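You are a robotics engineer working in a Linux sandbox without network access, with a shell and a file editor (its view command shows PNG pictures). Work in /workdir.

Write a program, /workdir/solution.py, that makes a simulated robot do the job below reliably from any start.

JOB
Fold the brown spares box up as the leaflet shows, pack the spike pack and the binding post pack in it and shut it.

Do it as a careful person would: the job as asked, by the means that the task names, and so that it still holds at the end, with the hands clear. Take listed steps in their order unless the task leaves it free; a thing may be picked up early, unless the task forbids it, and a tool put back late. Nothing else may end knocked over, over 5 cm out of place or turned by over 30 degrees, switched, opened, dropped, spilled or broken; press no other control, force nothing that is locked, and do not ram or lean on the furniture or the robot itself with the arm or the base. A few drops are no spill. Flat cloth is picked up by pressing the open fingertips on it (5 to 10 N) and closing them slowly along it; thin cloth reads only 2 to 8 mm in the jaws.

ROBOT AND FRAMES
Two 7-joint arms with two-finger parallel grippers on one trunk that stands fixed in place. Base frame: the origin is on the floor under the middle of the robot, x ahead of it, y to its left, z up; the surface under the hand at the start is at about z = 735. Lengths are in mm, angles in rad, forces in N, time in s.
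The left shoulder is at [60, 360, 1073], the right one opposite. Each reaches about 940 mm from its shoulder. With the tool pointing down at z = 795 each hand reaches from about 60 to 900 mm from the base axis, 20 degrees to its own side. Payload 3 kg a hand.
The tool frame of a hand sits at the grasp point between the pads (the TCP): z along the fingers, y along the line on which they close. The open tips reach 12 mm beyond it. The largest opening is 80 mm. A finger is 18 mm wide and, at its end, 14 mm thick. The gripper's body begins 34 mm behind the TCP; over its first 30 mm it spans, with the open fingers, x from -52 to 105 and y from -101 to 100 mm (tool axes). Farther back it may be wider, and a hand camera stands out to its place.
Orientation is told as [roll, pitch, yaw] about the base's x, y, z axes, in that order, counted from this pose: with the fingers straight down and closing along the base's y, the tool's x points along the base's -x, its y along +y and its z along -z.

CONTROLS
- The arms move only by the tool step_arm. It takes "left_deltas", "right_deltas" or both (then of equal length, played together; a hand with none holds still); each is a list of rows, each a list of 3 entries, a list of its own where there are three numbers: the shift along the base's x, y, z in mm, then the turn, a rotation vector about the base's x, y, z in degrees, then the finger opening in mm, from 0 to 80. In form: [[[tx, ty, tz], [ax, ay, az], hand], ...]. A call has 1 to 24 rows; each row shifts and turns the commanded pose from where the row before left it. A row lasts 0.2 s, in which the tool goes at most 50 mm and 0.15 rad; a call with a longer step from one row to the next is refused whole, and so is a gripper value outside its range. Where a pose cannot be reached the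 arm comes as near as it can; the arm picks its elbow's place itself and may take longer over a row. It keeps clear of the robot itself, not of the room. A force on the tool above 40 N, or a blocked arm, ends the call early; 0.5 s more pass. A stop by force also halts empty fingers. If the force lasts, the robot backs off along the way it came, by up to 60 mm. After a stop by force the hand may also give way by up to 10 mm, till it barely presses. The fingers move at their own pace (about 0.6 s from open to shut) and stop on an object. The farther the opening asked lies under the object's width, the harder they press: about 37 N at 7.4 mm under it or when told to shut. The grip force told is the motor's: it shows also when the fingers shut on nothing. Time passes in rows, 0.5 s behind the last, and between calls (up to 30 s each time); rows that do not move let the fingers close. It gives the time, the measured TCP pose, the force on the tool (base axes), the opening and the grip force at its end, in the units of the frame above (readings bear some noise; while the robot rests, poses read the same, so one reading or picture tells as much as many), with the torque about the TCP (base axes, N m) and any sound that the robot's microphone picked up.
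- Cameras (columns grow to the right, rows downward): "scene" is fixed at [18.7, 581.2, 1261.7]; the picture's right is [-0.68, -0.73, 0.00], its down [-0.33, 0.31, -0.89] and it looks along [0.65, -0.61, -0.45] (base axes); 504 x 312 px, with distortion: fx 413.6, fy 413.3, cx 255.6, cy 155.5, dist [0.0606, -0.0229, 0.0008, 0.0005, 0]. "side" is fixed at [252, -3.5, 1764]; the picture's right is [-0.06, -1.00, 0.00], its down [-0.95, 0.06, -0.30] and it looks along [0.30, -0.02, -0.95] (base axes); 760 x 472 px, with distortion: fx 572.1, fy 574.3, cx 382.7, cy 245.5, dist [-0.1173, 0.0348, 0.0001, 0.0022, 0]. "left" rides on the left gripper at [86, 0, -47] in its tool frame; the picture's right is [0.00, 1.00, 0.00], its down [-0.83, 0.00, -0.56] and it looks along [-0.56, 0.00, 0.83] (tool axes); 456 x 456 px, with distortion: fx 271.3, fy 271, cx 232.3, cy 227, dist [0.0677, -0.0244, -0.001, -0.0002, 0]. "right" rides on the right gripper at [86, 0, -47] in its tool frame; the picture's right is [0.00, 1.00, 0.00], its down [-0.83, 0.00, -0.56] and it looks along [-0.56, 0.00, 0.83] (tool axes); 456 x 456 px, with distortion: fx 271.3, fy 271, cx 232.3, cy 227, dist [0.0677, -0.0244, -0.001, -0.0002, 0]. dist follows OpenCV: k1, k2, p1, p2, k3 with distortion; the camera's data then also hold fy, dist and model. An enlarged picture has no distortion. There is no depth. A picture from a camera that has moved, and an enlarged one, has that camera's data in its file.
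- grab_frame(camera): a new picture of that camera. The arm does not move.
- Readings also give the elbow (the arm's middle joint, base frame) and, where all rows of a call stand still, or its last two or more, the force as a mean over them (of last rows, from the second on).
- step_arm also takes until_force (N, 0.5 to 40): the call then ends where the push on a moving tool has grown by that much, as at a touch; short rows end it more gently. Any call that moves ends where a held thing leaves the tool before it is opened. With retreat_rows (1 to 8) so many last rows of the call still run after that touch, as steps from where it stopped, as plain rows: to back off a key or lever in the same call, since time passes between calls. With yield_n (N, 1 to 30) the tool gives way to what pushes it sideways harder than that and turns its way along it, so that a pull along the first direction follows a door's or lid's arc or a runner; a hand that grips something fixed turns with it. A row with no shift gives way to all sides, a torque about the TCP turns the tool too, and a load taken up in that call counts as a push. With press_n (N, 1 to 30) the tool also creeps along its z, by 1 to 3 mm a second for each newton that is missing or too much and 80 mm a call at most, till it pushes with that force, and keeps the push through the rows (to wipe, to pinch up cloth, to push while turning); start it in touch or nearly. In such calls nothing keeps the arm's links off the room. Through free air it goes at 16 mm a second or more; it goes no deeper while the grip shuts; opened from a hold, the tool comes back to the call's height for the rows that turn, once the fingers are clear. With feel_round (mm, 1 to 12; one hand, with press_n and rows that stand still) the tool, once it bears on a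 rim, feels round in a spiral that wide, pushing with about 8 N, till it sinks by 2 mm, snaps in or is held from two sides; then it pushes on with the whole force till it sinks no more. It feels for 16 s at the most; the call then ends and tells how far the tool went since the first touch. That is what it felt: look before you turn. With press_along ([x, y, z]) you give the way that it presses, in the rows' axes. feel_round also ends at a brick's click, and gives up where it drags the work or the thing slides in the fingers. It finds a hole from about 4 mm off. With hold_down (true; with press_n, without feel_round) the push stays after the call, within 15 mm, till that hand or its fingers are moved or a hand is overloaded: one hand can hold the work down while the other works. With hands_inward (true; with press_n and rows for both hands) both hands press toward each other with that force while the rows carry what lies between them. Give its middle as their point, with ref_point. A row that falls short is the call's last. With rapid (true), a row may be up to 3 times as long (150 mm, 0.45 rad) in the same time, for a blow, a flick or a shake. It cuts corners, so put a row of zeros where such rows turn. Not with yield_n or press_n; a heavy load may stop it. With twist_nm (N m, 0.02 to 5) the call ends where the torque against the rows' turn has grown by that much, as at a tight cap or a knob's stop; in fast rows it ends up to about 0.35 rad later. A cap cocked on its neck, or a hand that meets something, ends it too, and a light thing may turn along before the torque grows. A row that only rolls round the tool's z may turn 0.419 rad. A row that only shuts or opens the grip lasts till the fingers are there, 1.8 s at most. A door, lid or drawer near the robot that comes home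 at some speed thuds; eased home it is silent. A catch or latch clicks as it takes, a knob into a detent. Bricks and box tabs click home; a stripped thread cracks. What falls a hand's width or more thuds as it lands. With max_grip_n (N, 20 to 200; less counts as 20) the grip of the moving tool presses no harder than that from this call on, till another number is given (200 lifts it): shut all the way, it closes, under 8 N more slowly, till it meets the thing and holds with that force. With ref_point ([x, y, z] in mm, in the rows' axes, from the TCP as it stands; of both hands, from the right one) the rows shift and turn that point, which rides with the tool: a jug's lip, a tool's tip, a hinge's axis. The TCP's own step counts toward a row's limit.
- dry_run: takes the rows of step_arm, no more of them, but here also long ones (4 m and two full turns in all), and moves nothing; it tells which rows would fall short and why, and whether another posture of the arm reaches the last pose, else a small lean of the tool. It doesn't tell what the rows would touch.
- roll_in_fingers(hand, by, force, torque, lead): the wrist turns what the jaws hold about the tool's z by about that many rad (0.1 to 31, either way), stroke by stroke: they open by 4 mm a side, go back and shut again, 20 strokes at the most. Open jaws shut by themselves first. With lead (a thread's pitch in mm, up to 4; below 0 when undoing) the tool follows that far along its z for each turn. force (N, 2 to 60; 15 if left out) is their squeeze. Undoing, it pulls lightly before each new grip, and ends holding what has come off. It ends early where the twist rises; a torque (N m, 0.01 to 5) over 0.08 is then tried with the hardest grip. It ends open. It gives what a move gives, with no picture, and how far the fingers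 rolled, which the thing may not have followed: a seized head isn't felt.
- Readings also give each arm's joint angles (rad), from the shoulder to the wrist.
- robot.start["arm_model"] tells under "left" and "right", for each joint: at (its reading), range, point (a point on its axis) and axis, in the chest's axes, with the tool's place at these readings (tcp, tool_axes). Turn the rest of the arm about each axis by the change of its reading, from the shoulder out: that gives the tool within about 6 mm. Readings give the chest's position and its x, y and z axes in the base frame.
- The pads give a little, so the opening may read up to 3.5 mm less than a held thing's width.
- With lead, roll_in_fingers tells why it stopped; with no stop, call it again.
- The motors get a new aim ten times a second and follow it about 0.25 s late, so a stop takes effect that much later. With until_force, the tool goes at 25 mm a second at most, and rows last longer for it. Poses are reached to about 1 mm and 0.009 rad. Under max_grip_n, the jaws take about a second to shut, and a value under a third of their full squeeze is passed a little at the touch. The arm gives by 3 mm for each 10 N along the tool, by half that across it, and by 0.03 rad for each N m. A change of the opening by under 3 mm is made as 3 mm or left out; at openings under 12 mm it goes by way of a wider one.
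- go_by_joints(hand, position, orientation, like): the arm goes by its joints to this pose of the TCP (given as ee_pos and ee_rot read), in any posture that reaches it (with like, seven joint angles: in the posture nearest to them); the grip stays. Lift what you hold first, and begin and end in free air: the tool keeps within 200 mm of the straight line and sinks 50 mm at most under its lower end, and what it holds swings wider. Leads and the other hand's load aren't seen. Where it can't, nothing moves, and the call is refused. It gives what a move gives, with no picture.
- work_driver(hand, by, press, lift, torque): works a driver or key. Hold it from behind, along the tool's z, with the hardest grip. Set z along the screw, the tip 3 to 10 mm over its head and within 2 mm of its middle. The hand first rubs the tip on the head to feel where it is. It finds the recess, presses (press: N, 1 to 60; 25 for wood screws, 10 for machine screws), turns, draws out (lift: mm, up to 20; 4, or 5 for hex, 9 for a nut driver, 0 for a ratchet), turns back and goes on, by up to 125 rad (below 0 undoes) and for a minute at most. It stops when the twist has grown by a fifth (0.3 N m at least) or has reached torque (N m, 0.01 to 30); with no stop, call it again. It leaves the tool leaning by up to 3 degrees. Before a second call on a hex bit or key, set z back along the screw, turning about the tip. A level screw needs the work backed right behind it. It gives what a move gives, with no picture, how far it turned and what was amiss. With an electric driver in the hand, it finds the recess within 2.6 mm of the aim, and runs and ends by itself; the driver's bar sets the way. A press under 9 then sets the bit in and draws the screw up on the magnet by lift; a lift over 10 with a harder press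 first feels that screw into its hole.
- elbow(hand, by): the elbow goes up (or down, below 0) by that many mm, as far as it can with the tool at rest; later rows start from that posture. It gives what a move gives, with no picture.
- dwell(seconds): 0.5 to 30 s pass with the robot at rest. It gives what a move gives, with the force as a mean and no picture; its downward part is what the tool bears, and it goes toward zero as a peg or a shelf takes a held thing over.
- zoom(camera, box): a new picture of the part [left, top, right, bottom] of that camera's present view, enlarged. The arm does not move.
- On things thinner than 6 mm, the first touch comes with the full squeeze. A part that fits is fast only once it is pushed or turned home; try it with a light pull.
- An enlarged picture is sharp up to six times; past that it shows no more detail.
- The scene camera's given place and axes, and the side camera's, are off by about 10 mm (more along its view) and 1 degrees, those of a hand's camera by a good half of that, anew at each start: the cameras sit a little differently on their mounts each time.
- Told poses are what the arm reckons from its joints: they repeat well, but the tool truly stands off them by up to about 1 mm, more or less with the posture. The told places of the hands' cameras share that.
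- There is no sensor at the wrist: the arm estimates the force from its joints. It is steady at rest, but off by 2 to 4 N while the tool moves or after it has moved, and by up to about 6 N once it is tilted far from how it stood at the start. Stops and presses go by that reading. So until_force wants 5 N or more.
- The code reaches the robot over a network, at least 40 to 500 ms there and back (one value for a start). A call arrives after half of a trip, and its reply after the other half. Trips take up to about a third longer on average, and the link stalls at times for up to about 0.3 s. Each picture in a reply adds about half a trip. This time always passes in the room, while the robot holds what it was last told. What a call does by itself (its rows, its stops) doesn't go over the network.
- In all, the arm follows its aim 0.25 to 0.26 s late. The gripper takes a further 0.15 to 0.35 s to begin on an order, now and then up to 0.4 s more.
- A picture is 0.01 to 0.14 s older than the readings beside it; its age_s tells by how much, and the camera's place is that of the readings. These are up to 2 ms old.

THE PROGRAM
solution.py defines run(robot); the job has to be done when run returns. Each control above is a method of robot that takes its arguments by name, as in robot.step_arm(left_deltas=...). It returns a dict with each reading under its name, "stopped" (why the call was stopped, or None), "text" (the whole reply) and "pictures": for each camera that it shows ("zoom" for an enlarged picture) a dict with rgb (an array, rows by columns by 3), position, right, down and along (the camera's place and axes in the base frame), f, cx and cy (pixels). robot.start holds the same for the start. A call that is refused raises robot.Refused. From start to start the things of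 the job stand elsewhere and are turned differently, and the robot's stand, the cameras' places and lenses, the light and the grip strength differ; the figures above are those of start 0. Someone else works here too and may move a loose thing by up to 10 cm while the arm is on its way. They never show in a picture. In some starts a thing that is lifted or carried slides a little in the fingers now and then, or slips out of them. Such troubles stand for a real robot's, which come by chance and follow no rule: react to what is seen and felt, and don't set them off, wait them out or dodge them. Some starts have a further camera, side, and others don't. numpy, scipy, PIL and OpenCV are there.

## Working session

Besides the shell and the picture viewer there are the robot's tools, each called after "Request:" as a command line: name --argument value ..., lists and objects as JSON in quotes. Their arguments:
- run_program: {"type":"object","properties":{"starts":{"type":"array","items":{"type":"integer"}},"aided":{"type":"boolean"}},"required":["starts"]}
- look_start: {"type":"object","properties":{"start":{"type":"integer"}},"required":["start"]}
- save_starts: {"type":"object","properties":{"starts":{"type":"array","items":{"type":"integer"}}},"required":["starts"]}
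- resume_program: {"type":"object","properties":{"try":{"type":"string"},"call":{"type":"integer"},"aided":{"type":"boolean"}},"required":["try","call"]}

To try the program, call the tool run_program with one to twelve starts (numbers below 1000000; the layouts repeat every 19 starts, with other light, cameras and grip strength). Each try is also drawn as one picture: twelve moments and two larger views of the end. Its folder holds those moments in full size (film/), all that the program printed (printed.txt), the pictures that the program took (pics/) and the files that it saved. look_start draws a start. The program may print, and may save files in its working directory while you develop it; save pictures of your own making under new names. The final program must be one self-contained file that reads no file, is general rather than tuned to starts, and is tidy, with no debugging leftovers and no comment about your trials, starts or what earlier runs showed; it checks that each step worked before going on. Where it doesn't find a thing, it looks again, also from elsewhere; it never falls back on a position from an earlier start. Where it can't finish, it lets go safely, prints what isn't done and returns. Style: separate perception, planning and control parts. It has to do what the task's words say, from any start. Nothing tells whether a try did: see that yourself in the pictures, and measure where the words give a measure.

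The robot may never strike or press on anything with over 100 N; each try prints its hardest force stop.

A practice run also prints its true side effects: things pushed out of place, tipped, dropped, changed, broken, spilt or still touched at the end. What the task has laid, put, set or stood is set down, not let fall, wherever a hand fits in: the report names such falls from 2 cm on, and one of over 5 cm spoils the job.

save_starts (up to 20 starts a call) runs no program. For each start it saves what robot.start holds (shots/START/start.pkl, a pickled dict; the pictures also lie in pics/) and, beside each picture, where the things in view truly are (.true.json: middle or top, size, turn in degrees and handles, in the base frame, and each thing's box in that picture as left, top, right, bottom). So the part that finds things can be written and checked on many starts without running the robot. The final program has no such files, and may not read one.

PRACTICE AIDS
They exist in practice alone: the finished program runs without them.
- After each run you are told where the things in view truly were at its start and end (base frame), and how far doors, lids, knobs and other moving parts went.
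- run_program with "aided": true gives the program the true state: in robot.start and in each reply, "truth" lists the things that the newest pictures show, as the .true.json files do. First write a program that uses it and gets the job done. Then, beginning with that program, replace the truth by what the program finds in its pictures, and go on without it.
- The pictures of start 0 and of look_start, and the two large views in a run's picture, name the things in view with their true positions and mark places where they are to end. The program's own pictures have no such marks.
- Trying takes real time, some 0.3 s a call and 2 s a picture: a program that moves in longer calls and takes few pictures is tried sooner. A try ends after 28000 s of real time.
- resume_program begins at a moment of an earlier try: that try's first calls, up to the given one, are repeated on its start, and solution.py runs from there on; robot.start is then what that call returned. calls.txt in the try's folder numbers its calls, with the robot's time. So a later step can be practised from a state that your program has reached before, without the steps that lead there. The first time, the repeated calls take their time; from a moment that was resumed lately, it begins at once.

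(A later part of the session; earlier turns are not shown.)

```bash
cd /workdir && cat src/c_plan.py
```

```text
# ======================================================================== planning

Stroke = namedtuple('Stroke', 'poses step turn push rest wait guard in_air',
                    defaults=(40.0, 8.0, None, 0, 0.0, None, False))
Stroke.__doc__ = """Poses walked in one go, at most step mm and turn degrees a row.

push: the force that the tool is to put on the work; rest: still rows behind them; wait: seconds behind them;
guard: the force that ends the stroke; in_air: it ends clear of everything."""

REACH = 765.0
ROOM_TO_DRIFT = 22.0
FINGER = 15.0
CREEP_TIME = 8.0
FIRST_BEND = 35.0
PINCH_HEIGHT = 14.5
WING_Y = -212.0
WALL_HEIGHT = WALL + CARD
TRAY_LENGTH = FRONT_Y - BACK_Y + CARD


def flight(*poses, step=40.0):
    return Stroke(poses, step, in_air=True)


def gripping(opening, rest=0, wait=0.0):
    return Stroke([Pose(grip=opening)], rest=rest, wait=wait)


def tool(point, axes, grip=None, at=(0, 0, TIP)):
    """The pose that puts this point of the tool, by default the middle between its tips, on that point."""
    return Pose(vec(*point) - axes @ vec(*at), axes, grip)


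def outward(hand, lean=0.0):
    """Fingers down and closing along X; the camera, and the lean, are away from the other hand."""
    sign = -1 if hand == 'left' else 1
    return rot('x', sign * lean) @ rot('z', sign * 90) @ DOWN


def ray(angle):
    """The direction, as (inward, up), of a panel that is folded by this angle."""
    return vec(-cos(angle), sin(angle))


def outer_face(*links):
    """The spot on the outside of a chain of panels; each link is (length, fold)."""
    spot, angle = vec(0, CARD / 2), 0.0
    for length, fold in links:
        angle += fold
        spot = spot + length * ray(angle)
    return spot + CARD / 2 * ray(angle - 90)


def stretch(hand, point):
    return math.dist(SHOULDER[hand], point[:2])


class Crease(namedtuple('Crease', 'hinge inward length axes behind opening', defaults=(14.0, 50.0))):
    """A crease on the bench and a hand that closes across it. Spots are (inward of the hinge, up).

    In the first bend the inner finger stands so far behind the crease; the panel is folded on with this opening."""

    def outer_pad(self, spot, opening, tilt=0.0):
        inward = vec(*self.inward, 0)
        turn = rot(np.cross(UP, inward), tilt)
        middle = vec(*self.hinge, spot[1]) + inward * spot[0] + turn @ inward * opening / 2
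        return tool(middle, turn @ self.axes, opening)

    def inner_pad(self, spot, opening):
        return self.outer_pad((spot[0] - opening, spot[1]), opening)

    def hover(self, height=70.0):
        return self.outer_pad((-self.length - 7, height), self.length + 14)


def side_crease(sx):
    return Crease((sx * SIDE_X, 20), (-sx, 0), WALL, outward('right'), behind=11.0, opening=80.0)


def wing_crease(sx):
    return Crease((sx * WING_X, WING_Y), (-sx, 0), WING, outward('right'))


FLAP_CREASE = Crease((0, FLAP_Y), (0, 1), FLAP, DOWN)
INNER_WALL_CREASE = Crease((0, 141.5), (0, -1), 51.8, DOWN)

Hold = namedtuple('Hold', 'hand spot lean opening force')
INNER_WALL_HOLD = Hold('left', (0, 163, CARD), 5, 70, 21.0)
EARS_HOLD = Hold('right', (0, -125, CARD), 8, 80, 18.0)
STANDING_HOLD = Hold('left', (0, -120, TRAY_LENGTH), 30, 80, 23.0)
LOOKOUT = {'left': tool((0, 140, 170), outward('left'), 80), 'right': tool((0, -225, 190), outward('right'), 80)}
HIGH_LOOKOUT = {'left': tool((0, 130, 300), outward('left'), 80), 'right': tool((0, -220, 300), outward('right'), 80)}
TRAY_LOOKOUT = tool((0, 40, 150), outward('left'), 80)
WING_LOOKOUT = tool((0, -310, 150), outward('right', 4), 80)
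LID_LOOKOUT = tool((-130, 110, 150), rot('z', -45) @ rot('y', -25) @ DOWN, 80)
BEFORE_TRAY = tool((0, 290, 250), outward('left'), 80)
BEHIND_LID = tool((0, -370, 270), outward('right', 25), 72)
SEARCH_POINTS = ((420, 190), (560, 260), (560, 60), (330, 280), (330, 40), (680, 200))
SURVEY_POINTS = (((420, 190, 270), (420, -220, 270)), ((560, 120, 270), (560, -300, 270)),
                 ((330, 100, 300), (330, -320, 300)))
CALIBRATION_POSES = ((tool((-90, 150, 130), DOWN), tool((-60, -200, 150), DOWN)),
                     (tool((-40, 120, 250), outward('left')), tool((0, -150, 120), outward('right'))),
                     (tool((-40, 130, 130), outward('left')), LOOKOUT['right']))


FRONT_RAISED, FRONT_LOCKED = (51, 33, 6), (90, 88, 92)
FRONT_UNROLLED = ((0, 0, 0), (8, 8, 5), (25, 15, 5), (50, 10, 6), FRONT_RAISED)
FRONT_ROLLED = (FRONT_RAISED, (52, 55, 10), (52, 57, 50), FRONT_LOCKED)
TRAY_STATES = [(tilt, wall, 0) for wall in range(0, 91, 10) for tilt in {0, wall}]
LID_STATES = [(0, wall, lid) for wall, lid in ((37, 0), (48, 0), (52, 14), (50, 28), (50, 42), (53, 57), (68, 60),
                                               (83, 65), (85, 75), (87, 84), (88, 93))]


def hold_pose(hold, height):
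    """The open fingertips this high over the card."""
    return tool(hold.spot + (FINGER_HALF_WIDTH * sin(hold.lean) + height) * UP, outward(hold.hand, hold.lean),
                hold.opening)


def slide_poses(height):
    return {'left': tool((-35, 160, height), outward('left'), 40), 'right': tool((0, -120, height), outward('right'), 40)}


def work_place(place, edge, reaches):
    """The nearest square place at which the hands reach these points, clear of the bench's edge or well over it."""
    x = edge + 170 if edge + 170 <= 620 else edge + 113
    rows = np.arange(-400.0, 200.0, 2.0)
    excess = [max(REACH, *[stretch(hand, (x + dx, y + dy)) for hand, dx, dy in reaches]) for y in rows]
    return Place(x, float(rows[np.argmin(10 * vec(*excess) + np.abs(rows - place.y))]), 0.0)


TRAY_REACHES = (('right', 113, 20), ('left', 110, 116), ('left', 24, 12))
LID_REACHES = (('left', 0, -128), ('right', 112, WING_Y))


def plan_first_bend(crease):
    """Lift a flat panel's edge: one pad on the edge, the other finger pressing behind the crease, and tilt.

    The grip stays as it is all the way up: fingers that move under this load jerk the edge off the pad."""
    length, opening = crease.length, crease.length + crease.behind
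    crease = crease._replace(hinge=vec(*crease.hinge) + crease.inward)
    inward = vec(*crease.inward, 0)
    push = 7.5 * inward - 18 * UP
    wrist_give = 1.3 if crease.inward[0] >= 0 else 0.6

    def beside(gap, height):
        return crease.outer_pad((-length - gap, height), opening, -2)

    def pinch(angle):
        edge = outer_face((length, angle))
        rise, run = edge[1] - CARD, crease.behind + FINGER - edge[0]
        span = math.hypot(rise, run) - FINGER
        tilt = math.degrees(math.atan2(rise, run if rise > 0 else opening))
        return Pose(crease.outer_pad(edge + (0, 0.9), span, tilt).position,
                    crease.outer_pad(edge, span, tilt + wrist_give).axes)

    top = pinch(FIRST_BEND).position
    return [flight(beside(6, 45), beside(6, 8), step=25),
            Stroke([beside(6, 0.5), beside(0, 0.5)], 3),
            Stroke([pinch(0)], 3, push=push),
            gripping(opening - 6, rest=1),
            Stroke([pinch(angle) for angle in np.linspace(0, FIRST_BEND, 5)[1:]], 3, 2, push=push, rest=3),
            Stroke([Pose(top + 3 * UP - 2 * inward), Pose(top + 4 * UP - 12 * inward)], 4),
            gripping(min(opening + 14, 80), rest=2)]


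def plan_fold(crease, now, top):
    """Sweep a bent panel over with the outer pad and keep it there, as the card springs back a good third."""
    length = crease.length

    def spot(angle):
        if angle <= 90:
            return outer_face((length - 3.5 * math.sqrt(abs(cos(angle))), angle)) - (0, 7)
        return outer_face((length - 7 - 5 * min(1.0, (angle - 90) / 60), angle))

    def pad(place, tilt=0.0):
        return crease.outer_pad(place, crease.opening, tilt)

    first = max(14.0, now - 12)
    outside = (min(spot(first)[0], outer_face((length, now))[0]) - 8, spot(first)[1] - (2 if first < 20 else 0))
    rising = [pad(spot(angle), -3) for angle in np.linspace(first, 82, 8)] if first < 82 else []
    return [flight(pad((outside[0], length + 18), -3), pad((outside[0], outside[1] + 16), -3), step=20),
            Stroke([pad(outside, -3)] + rising, 4),
            Stroke([pad(spot(angle)) for angle in np.linspace(90, min(top, 140), 6)], 5),
            Stroke([pad(spot(angle)) for angle in np.linspace(min(top, 140), top, 4)], 0.7, wait=CREEP_TIME),
            flight(*[pad(spot(angle)) for angle in np.arange(top, 89, -12)], pad((-22, length - 9)),
                   pad((-42, length - 12)), pad((-42, length + 28)), step=9)]


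def ear_pose(hand, sx, sy, inward, beyond, opening=48, height=17):
    return tool((sx * (SIDE_X - inward), sy * (84 + beyond), height), outward(hand), opening)


def plan_ear(hand, sx, sy):
    """Turn an ear in with the outer pad, then pinch it against its side with the other one.

    A back ear is pinched closer: if it stood out behind, the back wall would jam under it."""
    def at(*spots):
        return [ear_pose(hand, sx, sy, *spot) for spot in spots]

    return [flight(*at((-18, 32, 64, 80), (-18, 32, 64)), step=25),
            Stroke(at((4, 40), (42, 40), (58, 24), (62, 6)), 7),
            Stroke(at((58, 66), (-6, 66)), 15),
            Stroke(at((-6, 40), (-2, 14), (9, -2), (10, -24)), 7),
            gripping(27 if sy > 0 else 23, wait=CREEP_TIME),
            gripping(48, rest=2),
            flight(*at((10, -10), (10, 22), (10, 22, 48, 80)), step=12)]


def side_grip_pose(x, height, grip=None):
    return tool((x, -55, height), outward('right', 18), grip)


def plan_side_grip():
    """Take the near side and bear down on it."""
    at = side_grip_pose
    return [flight(at(-95, 85, 44), at(-95, 40), step=25), Stroke([at(-SIDE_X, 28)], 8),
            gripping(16, rest=3), gripping(0, rest=5), Stroke([at(-SIDE_X, 23)], 3, rest=2)]


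def front_crease(x):
    return Crease((x, FRONT_Y), (0, -1), WALL, DOWN)


def on_inner_wall(wall, top, inner, radius):
    return outer_face((WALL, wall), (WALL_TOP, top), (radius, inner))


def plan_front_wall():
    """Ramp the front wall up by the inner wall's end, and bend the inner wall inward."""
    def pad(wall, bend, radius, tilt=0.0, x=24, short=0.0):
        spot = on_inner_wall(wall, bend / 2, bend / 2, radius) - short * ray(90 - tilt)
        return front_crease(x).outer_pad(spot, 70, -tilt)

    def low(inward, height):
        return front_crease(0).outer_pad((inward, height), 70, -3)

    under_end = [pad(wall, bend, INNER_WALL, tilt, 0, 9) for wall, bend, tilt in
                 ((2, 20, 6), (7, 28, 15), (13, 34, 24), (20, 38, 25))]
    on_face = [pad(*args) for args in ((30, 42, 39, 25, 0), (40, 44, 38, 20, 8), (52, 46, 37, 10, 16), (62, 48, 36),
                                       (72, 48, 36), (85, 48, 36))]
    return [flight(low(-114, 20), step=25),
            Stroke([low(-114, 1.5), low(-104, 1.5)], 5),
            Stroke(under_end + on_face, 5),
            Stroke([pad(90, bend, 36) for bend in (55, 70, 85)], 5, wait=6),
            Stroke([pad(wall, bend, 36) for wall, bend in ((80, 70), (60, 55), (40, 35))], 12),
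            flight(front_crease(24).inner_pad((-75, 125), 50), step=25)]


def closing(spot, slack):
    """The inner finger on this spot of the inner wall, the outer one on the front wall."""
    return Stroke([front_crease(24).inner_pad(spot, spot[0] + slack)], 4, rest=2)


def plan_roll_over():
    """Roll the inner wall over with the inner finger till the outer one backs the front wall."""
    crease = front_crease(24)
    by_heel = [crease.inner_pad(on_inner_wall(*args) - (FINGER, 0), 50) for args in
               ((45, 38, 7, 36), (55, 44, 8, 36), (70, 53, 9, 36), (85, 64, 11, 37), (90, 72, 13, 37))]
    return [flight(crease.inner_pad((-75, 125), 50), crease.inner_pad((-75, 72), 50), step=25),
            Stroke(by_heel + [crease.inner_pad(on_inner_wall(90, 83, 15, 23), 50)], 5),
            *[closing(on_inner_wall(90, *args), 1.5) for args in ((93.5, 16.5, 25), (100, 25, 28))]]


def plan_take_over():
    """With the inner wall rolled over already: push the front wall up and bring the inner finger over it."""
    def pad(inward, height, opening=80):
        return front_crease(24).outer_pad((inward, height), opening)

    return [flight(pad(-60, 100), pad(-60, 36), step=25),
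            Stroke([pad(-36, 36), pad(-16, 42), pad(-1.5, 45), pad(-1.5, 51)], 5),
            *[Stroke([pad(-1.5, 51, opening)], 4, rest=2) for opening in (66, 54, 44, 37)]]


def plan_fold_down():
    """Close the fingers step by step on their way down, till the tabs meet the floor."""
    return [*[closing(on_inner_wall(90, 98, *args), 2.5) for args in ((26, 33), (35, 39), (46, 42), (55, 42))],
            *[Stroke([wall_pinch(PINCH_HEIGHT, opening, 0, opening)], 4, rest=3) for opening in (22, 17, 12)]]


def wall_pinch(height, span=10.0, tilt=1.0, grip=0.0):
    """The outer pad on the front wall, with the fingers this far apart."""
    return front_crease(24).outer_pad((-1.5, height), span, tilt)._replace(grip=grip)


def plan_tab_nudge(span):
    """Grip anew and rock outward: that lifts the tabs off the floor, and the walls close by a few mm."""
    return [Stroke([wall_pinch(PINCH_HEIGHT, span, -3, span + 3)], 4, rest=2),
            Stroke([wall_pinch(PINCH_HEIGHT, span, 3, span + 3)], 4, 4),
            gripping(0, rest=4),
            Stroke([wall_pinch(PINCH_HEIGHT + 1, span - closed, tilt) for closed, tilt in ((1, -1), (3, -6))], 4, 2, rest=4)]


def plan_tab_push():
    return [Stroke([wall_pinch(PINCH_HEIGHT, 10, tilt)], 4, 2, rest=3) for tilt in (-2, 3)] + [
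        Stroke([wall_pinch(height)], 2, rest=3) for height in (11, 8, 5, 2, -1)]


def plan_front_grip(height):
    return [flight(wall_pinch(62, grip=44), step=25), Stroke([wall_pinch(height, grip=44)], 8, guard=14),
            gripping(16, rest=3), gripping(0, rest=4), Stroke([wall_pinch(height)], push=-20 * UP, step=3, rest=2)]


def seating_pose(height):
    return tool((0, EAR_Y, height), DOWN, 0)


def tray_pose(tilt, height=20.0, grip=None):
    """Across the front wall, at this height over the floor, with the tray tipped about the back wall's crease."""
    turn, hinge = rot('x', tilt), vec(0, BACK_Y, CARD / 2)
    return tool(hinge + turn @ (vec(0, EAR_Y, height) - hinge), turn @ DOWN, grip)


def plan_tray_grip(tilt):
    return [flight(tray_pose(tilt, 65, 44), step=25), Stroke([tray_pose(tilt)], 8, guard=14),
            gripping(16, rest=2), gripping(0, rest=2)]


def plan_tipping(tilt, goal):
    """Turn the tray about the back wall's crease; the bench keeps the back wall and the lid level."""
    return [Stroke([tray_pose(tilt)], 6, 1),
            Stroke([tray_pose(angle) for angle in np.linspace(tilt, goal, 16)[1:]], 10, 3.1, rest=2)]


def on_lid(wall, lid, radius=LID):
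    """A point in the middle of the lid's outside."""
    inward, up = outer_face((BACK_Y - LID_Y, wall), (radius, lid))
    return vec(0, BACK_Y + inward, up)


def wall_top_pose(height, lean=30.0):
    return tool((0, 92, height), outward('left', lean), 40, at=(FINGER_HALF_WIDTH, 0, TIP))


def plan_wall_top_hold():
    return [flight(wall_top_pose(110), wall_top_pose(60), step=25), Stroke([wall_top_pose(48)], 3)]


def lid_push(point, tilt, overlap=0.0, yaw=85.0, edge=FINGER_HALF_WIDTH):
    """One finger of the open hand on this point of the lid, with the other one a little off the lid."""
    axes = rot('x', tilt) @ rot('z', yaw) @ rot('x', -4) @ DOWN
    return tool(point, axes, 72, at=(-edge, (72 + FINGER) / 2, TIP - overlap))


def plan_lid_raise():
    """Push the lid from behind till the back wall stands."""
    by_end = [lid_push(on_lid(wall, lid, 162), lean, 12) for wall, lid, lean in
              ((16, 10, 45), (23, 14, 41), (33, 17, 33), (46, 21, 23))]
    by_face = [lid_push(on_lid(*args), 15) for args in ((55, 25, 148), (68, 28, 140), (80, 30, 125), (90, 35, 110))]
    return [flight(lid_push((0, -340, 200), 30), lid_push((0, -312, 92), 45, 12), step=25),
            Stroke(by_end + by_face, 10)]


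def near_hinge(angle, yaw=85.0, edge=FINGER_HALF_WIDTH):
    return lid_push(on_lid(89.5, angle - 89.5, 67 + edge), 22, 0, yaw, edge)


def plan_lid_takeover():
    """Slide down the lid to near its hinge, while the box still has its stop."""
    return [Stroke([near_hinge(128)], 5, 3)]


def plan_lid_lowering():
    """Bring the lid down till its wings are in, and turn the hand about its fingertip, as sliding drags the box."""
    return [Stroke([near_hinge(angle) for angle in range(134, 159, 6)], 5),
            Stroke([near_hinge(158, yaw, 0) for yaw in np.linspace(85, 0, 12)], 8, rest=1, in_air=True)]


def straddle(tilt, y=-89.5, height=44.0):
    """One finger backs the back wall; the other, on the lid, sets how far it is down."""
    return tool((0, y, height), rot('x', tilt) @ DOWN, 72, at=(0, -36, TIP))


def flap_push(y, height, lean):
    return tool((0, y, height), outward('left', lean), 40, at=(-FINGER_HALF_WIDTH, 0, TIP))


def plan_tucking():
    """The left hand sweeps the flap's tip behind the front wall, the right one lets the lid down."""
    sweep = [flap_push(*args) for args in ((100, 66, 0), (92, 64, 3), (84, 62, 8), (78, 61, 12), (73, 61, 12))]
    return [('right', [Stroke([straddle(29, -95, 43), straddle(29)], 3, 3)]),
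            ('left', [flight(flap_push(118, 110, 0), flap_push(112, 68, 0), step=25), Stroke(sweep, 3)]),
            ('right', [Stroke([straddle(tilt)], turn=2) for tilt in (25, 21, 17)]),
            ('left', [Stroke([flap_push(90, 64, 12)], 6)]),
            ('right', [Stroke([straddle(tilt)], turn=2) for tilt in (13, 9, 6)]),
            ('left', [flight(flap_push(130, 130, 12), step=30)]),
            ('right', [flight(straddle(6, -96, 52), step=4), flight(straddle(6, -96, 150))])]


def spot_in_box(others):
    """The corner of the floor that lies farthest from the packs that are in the box."""
    spots = [vec(x, y, 0) for y in (20, -31) for x in (31, -31)]
    return max(spots, key=lambda spot: min((math.dist(spot, other) for other in others), default=0))


def leaves_room_for_lid(points):
    """Whether these points lie inside of where the wings and the flap come down."""
    return bool(np.all(np.abs(points[:, :2] - (0, -6)) < (80, 76)))


def pack_pose(place, height, grip=None):
    """The left hand across a pack at this place. It leans toward its shoulder where the pack is far from it."""
    away = vec(*place[:2]) - SHOULDER['left']
    lean = rot((away[1], -away[0], 0), float(np.clip((np.linalg.norm(away) - REACH) / 4.5, 0, 22)))
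    return tool((place.x, place.y, height), lean @ rot('z', place.yaw) @ DOWN, grip)


def grasp_height(place, opening):
    """How high the middle of the tips has to stay for the lower finger to clear the bench."""
    rise = np.abs(pack_pose(place, 0).axes[2, :2]) @ (FINGER_HALF_WIDTH, opening / 2 + FINGER)
    return float(np.clip(rise + 1.5, 6, 15))


def facing_robot(place):
    """Of the two ways to name a pack's turn, the one with which the camera is toward the robot or the left."""
    return place._replace(yaw=wrap(place.yaw + 30, 180) - 30)


def gap_to(area, points):
    """How far these points stay outside a rectangle (half width, from, to); below 0 inside."""
    half, low, high = area
    return np.maximum(np.abs(points[..., 0]) - half, np.maximum(low - points[..., 1], points[..., 1] - high)).min(axis=-1)


BLANK_AREAS = ((155, -355, 155), (105, -355, 208))
FOLDING_AREAS = ((178, -380, 172), (105, -380, 232))
TRAY_AREA = (130, -380, 128)


def room_needed(now, tray_place, lid_place):
    """The areas, each with its frame, that the card and the fingers will pass over."""
    shares = np.linspace(0, 1, 6)
    return ([(now.toward(tray_place, share), area) for share in shares for area in BLANK_AREAS]
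            + [(tray_place, area) for area in FOLDING_AREAS]
            + [(tray_place.toward(lid_place, share), TRAY_AREA) for share in shares])


def pack_rim(name, place):
    length, width, _ = PACK_SIZE[name]
    return place.to_base(cuboid(np.linspace(-length / 2, length / 2, 4), (-width / 2, 0, width / 2), (0,)))


def room_left(rims, needed):
    return np.min([gap_to(area, frame.from_base(rims)) for frame, area in needed], axis=0)


def parking_place(name, place, needed, bench, others, farthest):
    """The nearest place for a pack that is out of the way, within reach, and with room for the hand round it."""
    places = [Place(x, y, yaw) for x in np.arange(bench.edge + 60, farthest, 12.0)
              for y in np.arange(-100.0, 460.0, 12.0) for yaw in (0.0, -90.0)]
    centres = vec(*[p[:2] for p in places])
    margins = [room_left(np.array([pack_rim(name, p) for p in places]), needed) - 18,
               REACH - 15 - np.linalg.norm(centres - SHOULDER['left'], axis=1),
               bench.room(centres) - 125,
               *[np.linalg.norm(centres - other[:2], axis=1) - 115 for other in others]]
    cost = np.linalg.norm(centres - place[:2], axis=1) - 20 * np.minimum(margins, 0).sum(axis=0)
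    return places[int(np.argmin(cost))]
```

```bash
cd /workdir && cat src/a_model.py && cat src/z_dev.py && cat build.py
```

```text
"""Fold the brown spares box up, pack the spike pack and the binding post pack in it, and shut it.

Parts: geometry, the model of the box, perception (hand cameras), planning (poses and paths),
control (rows for the arms) and the job (steps, each checked by a look or by feel).

Box frame: origin in the middle of the box's floor, on the bench; Y toward the front wall, Z up.
Lengths are in mm, angles in degrees, forces in N.
"""
import itertools
import math
import re
from collections import namedtuple
from contextlib import suppress
from functools import partial

import cv2
import numpy as np
from scipy.optimize import least_squares
from scipy.spatial.transform import Rotation

# ======================================================================== geometry

HANDS = ('left', 'right')
BENCH_Z = 735.0
SHOULDER = {'left': (60.0, 360.0), 'right': (60.0, -360.0)}
DOWN = np.diag([-1.0, 1.0, -1.0])
UP = np.array([0.0, 0.0, 1.0])
TIP = 12.0
FINGER_HALF_WIDTH = 9.0


def vec(*values):
    return np.array(values, float)


def sin(degrees):
    return math.sin(math.radians(degrees))


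def cos(degrees):
    return math.cos(math.radians(degrees))


def wrap(degrees, period=360.0):
    return (degrees + period / 2) % period - period / 2


def rot(axis, degrees):
    axis = np.eye(3)['xyz'.index(axis)] if isinstance(axis, str) else np.asarray(axis, float)
    return cv2.Rodrigues(axis / np.linalg.norm(axis) * math.radians(degrees))[0]


Pose = namedtuple('Pose', 'position axes grip', defaults=(None, None, None))


class Place(namedtuple('Place', 'x y yaw')):
    """Where a thing lies on the bench."""

    @property
    def axes(self):
        return rot('z', self.yaw)

    @property
    def origin(self):
        return vec(self.x, self.y, BENCH_Z)

    def to_base(self, points):
        return np.asarray(points, float) @ self.axes.T + self.origin

    def from_base(self, points):
        return (np.asarray(points, float) - self.origin) @ self.axes

    def carry(self, pose):
        """A tool pose that is given in this frame, in the base frame."""
        return Pose(None if pose.position is None else self.to_base(pose.position),
                    None if pose.axes is None else self.axes @ pose.axes, pose.grip)

    def toward(self, other, share):
        return Place(*(vec(*self) + share * (vec(*other) - vec(*self))))


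BASE = Place(0.0, 0.0, 0.0)


def rectangle(x0, x1, y0, y1):
    return [(x0, y0), (x1, y0), (x1, y1), (x0, y1)]


def cuboid(xs, ys, zs):
    return np.array(list(itertools.product(xs, ys, zs)), float)


# ======================================================================== the box and the packs

CARD = 3.0
SIDE_X, FRONT_Y, BACK_Y, EAR_Y, WING_X = 91.5, 86.7, -86.0, 83.0, 87.0
WALL, WALL_TOP, INNER_WALL, LID, FLAP, WING = 51.3, 7.0, 48.3, 163.0, 43.0, 43.6
LID_Y = -137.0
FLAP_Y = LID_Y - LID
PACK_SIZE = {'spike pack': (70.0, 44.0, 22.0), 'binding post pack': (78.0, 48.0, 22.0)}

Panel = namedtuple('Panel', 'parent hinge outward outlines')


def side_name(sx):
    return 'far side' if sx > 0 else 'near side'


def ear_name(sx, sy):
    return ('far' if sx > 0 else 'near') + (' front ear' if sy > 0 else ' back ear')


def wing_name(sx):
    return 'far wing' if sx > 0 else 'near wing'


def make_panels():
    """The flat blank: convex outlines, each panel hinged on one that is listed before it.

    The floor is hinged on the bench, so that the tray can be tipped onto its back wall."""
    top_y = FRONT_Y + WALL
    inner_y = top_y + WALL_TOP
    end_y = inner_y + INNER_WALL
    panels = {
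        'floor': Panel('bench', (0, BACK_Y), (0, 1), [rectangle(-SIDE_X, SIDE_X, BACK_Y, FRONT_Y)]),
        'front wall': Panel('floor', (0, FRONT_Y), (0, 1), [rectangle(-93, 93, FRONT_Y, top_y)]),
        'wall top': Panel('front wall', (0, top_y), (0, 1), [rectangle(-89, 89, top_y, inner_y)]),
        'inner wall': Panel('wall top', (0, inner_y), (0, 1), [rectangle(-86, 86, inner_y, end_y),
                                                               rectangle(34, 67, end_y, end_y + 3),
                                                               rectangle(-67, -34, end_y, end_y + 3)]),
        'back wall': Panel('floor', (0, BACK_Y), (0, -1), [rectangle(-92, 92, LID_Y, BACK_Y)]),
        'lid': Panel('back wall', (0, LID_Y), (0, -1), [rectangle(-88, 88, FLAP_Y, LID_Y)]),
        'flap': Panel('lid', (0, FLAP_Y), (0, -1),
                      [[(-82.5, FLAP_Y), (82.5, FLAP_Y), (70.5, FLAP_Y - FLAP), (-70.5, FLAP_Y - FLAP)]]),
    }
    ear = [(95, EAR_Y), (140.5, EAR_Y), (140.5, 122), (131.5, 143), (95, 143)]
    wing = [(WING_X, -145), (97, -147), (105, -152), (114, -163), (123, -177), (WING_X + WING, -192),
            (WING_X + WING, -279), (WING_X, -295)]
    for sx in (1, -1):
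        panels[side_name(sx)] = Panel('floor', (sx * SIDE_X, 0), (sx, 0),
                                      [rectangle(sx * SIDE_X, sx * (SIDE_X + WALL), -84, 84)])
        panels[wing_name(sx)] = Panel('lid', (sx * WING_X, 0), (sx, 0), [[(sx * x, y) for x, y in wing]])
        for sy in (1, -1):
            panels[ear_name(sx, sy)] = Panel(side_name(sx), (0, sy * EAR_Y), (0, sy),
                                             [[(sx * x, sy * y) for x, y in ear]])
    return panels


PANELS = make_panels()


def panel_frames(folds):
    """For each panel the turn and shift that take it from the flat blank to these crease angles."""
    frames = {}
    for name, panel in PANELS.items():
        turn = rot((panel.outward[1], -panel.outward[0], 0), folds[name])
        hinge = vec(*panel.hinge, CARD / 2)
        axes, shift = frames.get(panel.parent, (np.eye(3), np.zeros(3)))
        frames[name] = (axes @ turn, axes @ (hinge - turn @ hinge) + shift)
    return frames


def panel_solids(place, folds):
    """The corners of each convex piece of card, in the base frame."""
    for name, (axes, shift) in panel_frames(folds).items():
        for outline in PANELS[name].outlines:
            corners = vec(*[(x, y, z) for x, y in outline for z in (0, CARD)])
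            yield place.to_base(corners @ axes.T + shift)


def make_rim_samples(spacing=4.0):
    """Points on both rims of every panel: panel number, point, direction of the rim, the two faces' normals."""
    rows = []
    for number, panel in enumerate(PANELS.values()):
        for outline in panel.outlines:
            corners = vec(*[(x, y, 0) for x, y in outline])
            for a, b in zip(corners, np.roll(corners, -1, axis=0)):
                length = np.linalg.norm(b - a)
                along = (b - a) / length
                cut = np.cross(along, UP)
                cut *= np.sign(cut @ (a - corners.mean(axis=0)))
                for s, face in itertools.product(np.arange(3.0, length - 2.9, spacing), (0, 1)):
                    rows.append((number, a + s * along + face * CARD * UP, along, cut, (2 * face - 1) * UP))
    return [np.array(column) for column in zip(*rows)]


RIM_PANEL, RIM_POINT, RIM_ALONG, RIM_CUT, RIM_FACE = make_rim_samples()


def rim_frames(place, folds, which):
    """The turn and shift, into the base frame, of the rim samples with these numbers."""
    frames = panel_frames(folds)
    axes = place.axes @ np.array([frames[name][0] for name in PANELS])
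    shifts = place.to_base([frames[name][1] for name in PANELS])
    return axes[RIM_PANEL[which]], shifts[RIM_PANEL[which]]


def turned(axes, vectors):
    return np.einsum('nij,nj->ni', axes, vectors)


def rim_points(place, folds, which):
    axes, shifts = rim_frames(place, folds, which)
    return turned(axes, RIM_POINT[which]) + shifts




# ======================================================================== DEV HARNESS
import pickle, base64, time, traceback
SH={'left side':'far side','right side':'near side','left front ear':'far front ear','right front ear':'near front ear','left back ear':'far back ear','right back ear':'near back ear','front wall':'front wall','wall top':'wall top','inner wall':'inner wall','back wall':'back wall','lid':'lid','lid flap':'flap','left lid wing':'far wing','right lid wing':'near wing'}
AB={'far side':'FS','near side':'NS','far front ear':'FF','near front ear':'NF','far back ear':'FB','near back ear':'NB','front wall':'FW','wall top':'WT','inner wall':'IW','back wall':'BW','lid':'LID','flap':'FL','far wing':'FWG','near wing':'NWG'}
PIV={'far side':(91.5,0),'near side':(-91.5,0),'front wall':(0,86.7),'back wall':(0,-86),'lid':(0,-137),'flap':(0,-300),'wall top':(0,138),'inner wall':(0,145),'far wing':(87,-220),'near wing':(-87,-220)}
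_print=print
LOG=open('log.txt','w'); JL=open('joints.txt','w'); TX=open('texts.txt','w')
def print(*a): _print(*a); log('PRINT',*a)
def log(*a): _print(*a,file=LOG); LOG.flush()
class Spy:
    def __init__(s,r,n0): s.r=r; s.Refused=r.Refused; s.n=n0; s.T={}; s.fresh=set(); s.start=r.start; s.job=None; s.clock=0; s.tilt={}; s.note(r.start)
    def note(s,r):
        s.fresh=set(); s.clock=r.get('clock',s.clock)
        for t in r.get('truth') or []:
            k=t['name'].replace('brown spares box ',''); k=SH.get(k,k); s.T[k]=t; s.fresh.add(k)
    def true_place(s):
        T=s.T
        if 'brown spares box' not in T: return None
        tipped=T['brown spares box']['centre'][2]>742
        a,w=([],[]) if tipped else ([(0,0.3)],[T['brown spares box']['centre'][:2]])
        for k,p in PIV.items():
            if k in s.fresh and T[k]['pivot'][2]<(750 if tipped else 738.5) and (not tipped or p[1]<0): a.append(p); w.append(T[k]['pivot'][:2])
        if tipped and len(a)<3: return getattr(s,'last_place',None) if 'last_place' in s.__dict__ else None
        a=np.array(a,float); w=np.array(w,float); da=a-a.mean(0); dw=w-w.mean(0); y0=T['brown spares box']['yaw']-180
        H=np.array([np.sum(da*dw),np.sum(da[:,0]*dw[:,1]-da[:,1]*dw[:,0])])+(0 if tipped else 1e4)*vec(cos(y0),sin(y0))
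        yaw=math.degrees(math.atan2(H[1],H[0]))
        s.last_place=Place(*(w.mean(0)-rot('z',yaw)[:2,:2]@a.mean(0)),yaw); return s.last_place
    def ang(s): return ' '.join(f"{AB[k]}{'=' if k in s.fresh else '~'}{s.T[k]['now']:.0f}" for k in AB if k in s.T and abs(s.T[k]['now'])>1.5)
    def __getattr__(s,name):
        f=getattr(s.r,name)
        def g(**k):
            r=f(**k); s.n+=1; s.note(r)
            if name in('step_arm','dwell','elbow','go_by_joints'):
                p=s.true_place() or s.job.box.place or BASE; out=f'[{s.n}] {r["clock"]:.0f}s'
                for h in HANDS:
                    if h+'_deltas' in k or name!='step_arm':
                        R=Rotation.from_euler('xyz',r[h+'_ee_rot']).as_matrix()@DOWN
                        q=p.from_base(vec(*r[h+'_ee_pos'])+R[:,2]*12); F=p.axes.T@vec(*r[h+'_force'])
                        out+=' %s(%.0f,%.0f,%.1f) F%.0f,%.0f,%.0f w%.0f g%.0f'%(h[0].upper(),*q,*F,r[h+'_opening'],r[h+'_grasp_force'])
                        s.tilt[h]=(math.degrees(math.asin(R[2,1])),float(vec(*r[h+'_torque'])@R[:,0]))
                log('   ',out,'|',s.ang(),'| box %.0f %.0f %.1f'%p,*(['z%.0f'%zb,'hz%.1f'%(s.T.get('back wall',{}).get('pivot',[0,0,736])[2]-736.5)] if (zb:=s.T.get('brown spares box',{}).get('centre',[0,0,0])[2]-736)>1.5 else []))
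                for ln in r['text'].split('\n'):
                    if re.search('stopped|heard|out of reach|short|clear of|near as|other arm|limit of|joint limit',ln) and 'stops so far' not in ln: log('    !!',ln[:200])
                JL.write(f"{s.n} "+' '.join(h[0]+str(r[h+'_elbow'])+str(r[h+'_joint angles']) for h in HANDS)+'\n'); JL.flush()
                TX.write(f"==== {s.n}\n"+r['text']+'\n'); TX.flush()
            return r
        return g
class DevJob(Job):
    def __init__(s,r): super().__init__(r); s.spy=r; r.job=s; s.meta=[]
    def view(s,hand):
        v=super().view(hand); v.n=s.spy.n
        s.meta.append(dict(n=s.spy.n,hand=hand,solids=np.array(list(s.arms.solids(hand))),mount=s.cameras[hand].mount.copy(),cast=s.cameras[hand].cast,card_tone=s.cameras[hand].card_tone,place=s.box.place and tuple(s.box.place),folds=dict(s.box.folds),doubt=dict(s.box.doubt),true=s.spy.true_place() and tuple(s.spy.true_place()),tf={k:s.spy.T[k]['now'] for k in AB if k in s.spy.T},packs={k:(*s.spy.T[k]['centre'],s.spy.T[k]['yaw']) for k in PACK_SIZE if k in s.spy.T}))
        return v
    def report(s,tag):
        t=s.spy.true_place(); p=s.box.place
        e='err %.1f %.1f %.1f'%(p.x-t.x,p.y-t.y,p.yaw-t.yaw) if t and p else ''
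        fo=' '.join(f"{AB[k]}{s.box.folds[k]:.0f}"+(f"/{s.spy.T[k]['now']:.0f}" if k in s.spy.T else '') for k in AB if s.box.doubt[k]>0)+(' TILT%.0f'%s.box.folds['floor'] if s.box.folds['floor'] else '')
        log(f'  [{s.spy.n}] {tag} at %.0f %.0f %.1f'%(p or BASE),e,'q',' '.join('%.2f'%q for q in QS),fo); QS.clear()
    def look(s,hands,*c):
        try: return super().look(hands,*c)
        finally: s.report('LOOK '+''.join(h[0] for h in hands))
    def see_pack(s,v,name):
        f=super().see_pack(v,name); t=s.spy.T.get(name)
        if f: log('    pack',v.n,name[:5],np.round(f[0]),'miss %.1f'%f[1],t and (t['centre'],wrap(t['yaw'],180)))
        return f
QS=[]
_fit=BoxEstimate.fit
def fit(self,*a,**k):
    q=_fit(self,*a,**k); QS.append(q); return q
BoxEstimate.fit=fit
def get_state(j): return dict(cams={h:(c.mount,c.cast,c.card_tone) for h,c in j.cameras.items()},place=j.box.place and tuple(j.box.place),folds=j.box.folds,doubt=j.box.doubt,bench=j.bench and (j.bench.edge,np.minimum(j.bench.distance,250).astype(np.uint8)),packs={k:tuple(v) for k,v in j.packs.items()},holding={h:(v if isinstance(v,str) else tuple(v)) for h,v in j.holding.items()},aim={h:tuple(v) for h,v in j.arms.aim.items()},T=j.spy.T,fs=j.front_states)
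def set_state(j,d):
    for h,(m,c,*t) in d['cams'].items(): j.cameras[h].mount,j.cameras[h].cast,j.cameras[h].card_tone=m,c,(t or [.56])[0]
    j.front_states=d.get('fs',j.front_states)
    j.box.place=Place(*d['place']); j.box.folds={'floor':0.0,**d['folds']}; j.box.doubt={'floor':0.0,**d['doubt']}
    j.bench=Bench.__new__(Bench); j.bench.edge,j.bench.distance=d['bench'][0],d['bench'][1].astype(float)
    j.packs={k:Place(*v) for k,v in d['packs'].items()}; j.holding={h:(v if isinstance(v,str) else Hold(*v)) for h,v in d['holding'].items()}
    j.arms.aim={h:Pose(*v) for h,v in d['aim'].items()}; j.spy.T={**d['T'],**j.spy.T}
def run(robot):
    import zlib
    first,n0=(RESUME[0],RESUME[1]) if RESUME else (0,0)
    spy=Spy(robot,n0)
    if 'left_ee_pos' not in spy.start: spy.start=robot.dwell(seconds=.5); spy.n+=1
    job=DevJob(spy)
    if RESUME: set_state(job,pickle.loads(zlib.decompress(base64.b64decode(RESUME[2]))))
    steps=job.steps()
    try:
        for i,(name,step) in enumerate(steps):
            if i<first: continue
            if i>LAST: break
            if i: pickle.dump((i,spy.n,get_state(job)),open(f'state{i}.pkl','wb'))
            log(f'==== {i} {name} call {spy.n}'); step(); job.report('end of step')
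            if i==0: log('  edge',job.bench.edge,'mounts',[c.mount.round(1) for c in job.cameras.values()],'tray',job.work_place())
        else: print('DONE',spy.clock); job.back_off()
    except (Trouble,robot.Refused) as e:
        print(f'FAILED in {i} {name}: {e}'[:200]); job.back_off()
    except Exception:
        print(traceback.format_exc()[-700:])
    finally: pickle.dump(job.meta,open('meta.pkl','wb'))
"""python3 build.py final | dev [last] | resume RUN STEP [last]"""
import sys,pickle,zlib,base64,glob
parts=['a_model','b_see','c_plan','d_ctl','e_job']
s=''.join(open(f'/workdir/src/{p}.py').read().rstrip('\n')+'\n\n\n' for p in parts).rstrip('\n')+'\n'
open('/workdir/core.py','w').write(s)
mode=sys.argv[1]
if mode!='final':
    res=None; a=sys.argv[2:]
    if mode=='resume':
        d=glob.glob(f'/workdir/runs/{a[0]}*')[0]; i,n,st=pickle.load(open(f'{d}/state{a[1]}.pkl','rb')); a=a[2:]
        res=(i,n,base64.b64encode(zlib.compress(pickle.dumps(st))).decode()); print('try',d.split('/')[-1],'call',n)
    s+=open('/workdir/src/z_dev.py').read()+f'\nLAST={int(a[0]) if a else 99}\nRESUME={res!r}\n'
    import os
    if os.path.exists('/workdir/src/zz_extra.py'): s+=open('/workdir/src/zz_extra.py').read()
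open('/workdir/solution.py','w').write(s); compile(s,'solution.py','exec')
```

```bash
cd /workdir && cat jp.py wg.py lg.py; ls runs | tail -20; for s in 194 195 205 191 206 196; do python3 jp.py 082_start$s; done
```

```text
"""jp.py RUN : right/left q1,q2,q3 at key moments of steps 5-7"""
import sys,re,glob,ast,numpy as np
def joints(d):
    J={}
    for l in open(d+'/joints.txt'):
        m=re.match(r'(\d+) l(\[.*?\])(\[.*?\]) r(\[.*?\])(\[.*?\])',l)
        J[int(m.group(1))]=[np.array(ast.literal_eval(m.group(i))) for i in range(2,6)]
    return J
if __name__=='__main__':
  for d in sorted(glob.glob(f'/workdir/runs/{sys.argv[1]}*')):
    J=joints(d); L=open(d+'/log.txt').read()
    st={int(a):int(b) for a,b in re.findall(r'==== (\d+) .* call (\d+)',L)}
    x=re.findall(r'box (\d+) (-?\d+)',L[:L.find('==== 6')])[-1]
    out=[]
    for k in sorted(st):
        if k<2: continue
        n=max(i for i in J if i<=st[k]); out.append('%d:%.1f,%.1f,%.1f'%(k,*J[n][3][:3]))
    q=np.array([v[3] for v in J.values()]); ql=np.array([v[1] for v in J.values()])
    print(d[-3:],x,' '.join(out),'| min r q1 %.1f l q1 %.1f..%.1f'%(q[:,0].min(),ql[:,0].min(),ql[:,0].max()))
"""wg.py RUN: flap/wing events in step 6"""
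import sys,re,glob
for d in sorted(glob.glob(f'/workdir/runs/{sys.argv[1]}*')):
    L=open(d+'/log.txt').read(); i=L.find('==== 6'); j=L.find('==== 7'); 
    if i<0: continue
    out=[]; last=None
    for l in L[i:j if j>0 else None].split('\n'):
        if 'PRINT' in l: out.append('!')
        if 'LOOK' in l:
            m=re.search(r'at (\d+) (-?\d+) (\S+)',l); s=' '.join(f'{a}{b}' for a,b in re.findall(r'(FL|NWG|FWG)-?\d+/(-?\d+)',l))
            if s!=last:
                ch=[t for t in s.split() if last is None or t not in last.split()]
                out.append('%s(%s,%.0f)'%('+'.join(ch),m.group(2),float(m.group(3)))); last=s
    print(d[-3:],' '.join(out[:22]))
import sys,re,glob
d=glob.glob(f'/workdir/runs/{sys.argv[1]}*')[0]; a,b=int(sys.argv[2]),int(sys.argv[3]); drop=(sys.argv[4] if len(sys.argv)>4 else 'FS,NS,FF,NF,FB,NB,FW,WT,IW').split(',')
n=0
for l in open(d+'/log.txt'):
    m=re.match(r'\s*\[(\d+)\]',l)
    if m: n=int(m.group(1))
    if a<=n<=b:
        for k in drop: l=re.sub(r' '+k+r'[=~]?-?\d+(/-?\d+)?\b','',l)
        print(l.strip().replace('hz-0.5','')[:170])
079_start116
079_start117
079_start119
079_start123
079_start126
079_start25
080_start114
081_start114
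082_start191
082_start194
082_start195
082_start196
082_start197
082_start199
082_start201
082_start204
082_start205
082_start206
082_start207
082_start208
194 ('491', '-135') 2:-0.3,-0.1,0.0 3:-1.1,-0.1,0.8 4:-0.5,0.5,0.4 5:-0.9,-0.0,0.9 6:-1.8,-1.2,1.6 | min r q1 -2.8 l q1 -1.4..0.9
195 ('488', '-152') 2:0.1,-0.1,-0.3 3:-0.6,-0.1,0.4 4:-0.4,0.5,0.4 5:-0.8,0.0,1.0 6:-1.8,-1.2,1.6 | min r q1 -2.7 l q1 -1.0..1.0
205 ('488', '-154') 2:-0.2,-0.1,0.1 3:-1.9,0.5,1.8 4:-0.5,0.5,0.4 5:-1.3,0.2,1.5 6:-1.8,-1.0,1.6 7:-1.9,0.2,1.6 8:0.6,-0.2,-1.1 9:0.6,-0.2,-1.1 | min r q1 -2.6 l q1 0.1..2.8
191 ('634', '-28') 2:-0.3,0.3,0.4 3:-0.3,0.3,0.4 4:-0.2,0.7,0.4 5:-0.4,0.4,0.7 6:-0.6,0.4,0.6 | min r q1 -1.2 l q1 -0.3..0.6
206 ('539', '-115') 2:-0.1,0.0,0.1 3:-0.2,0.0,0.2 4:-0.1,0.6,0.3 5:-0.4,0.2,0.7 6:-1.2,0.3,1.0 7:-1.5,0.9,1.4 8:0.1,-0.0,-0.4 9:0.1,-0.0,-0.4 | min r q1 -1.6 l q1 -0.6..0.7
196 ('582', '-79') 2:-0.1,0.1,0.1 3:-0.3,0.1,0.3 4:-0.1,0.6,0.3 5:-0.3,0.3,0.6 6:-0.9,0.4,0.8 7:-1.2,0.5,1.1 8:0.0,0.1,-0.3 9:0.0,0.1,-0.3 | min r q1 -1.4 l q1 -1.1..0.7
```

```bash
cd /workdir; nproc; free -g
```

```text
2
               total        used        free      shared  buff/cache   available
Mem:               3           0           3           0           0           3
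Swap:              0           0           0
```

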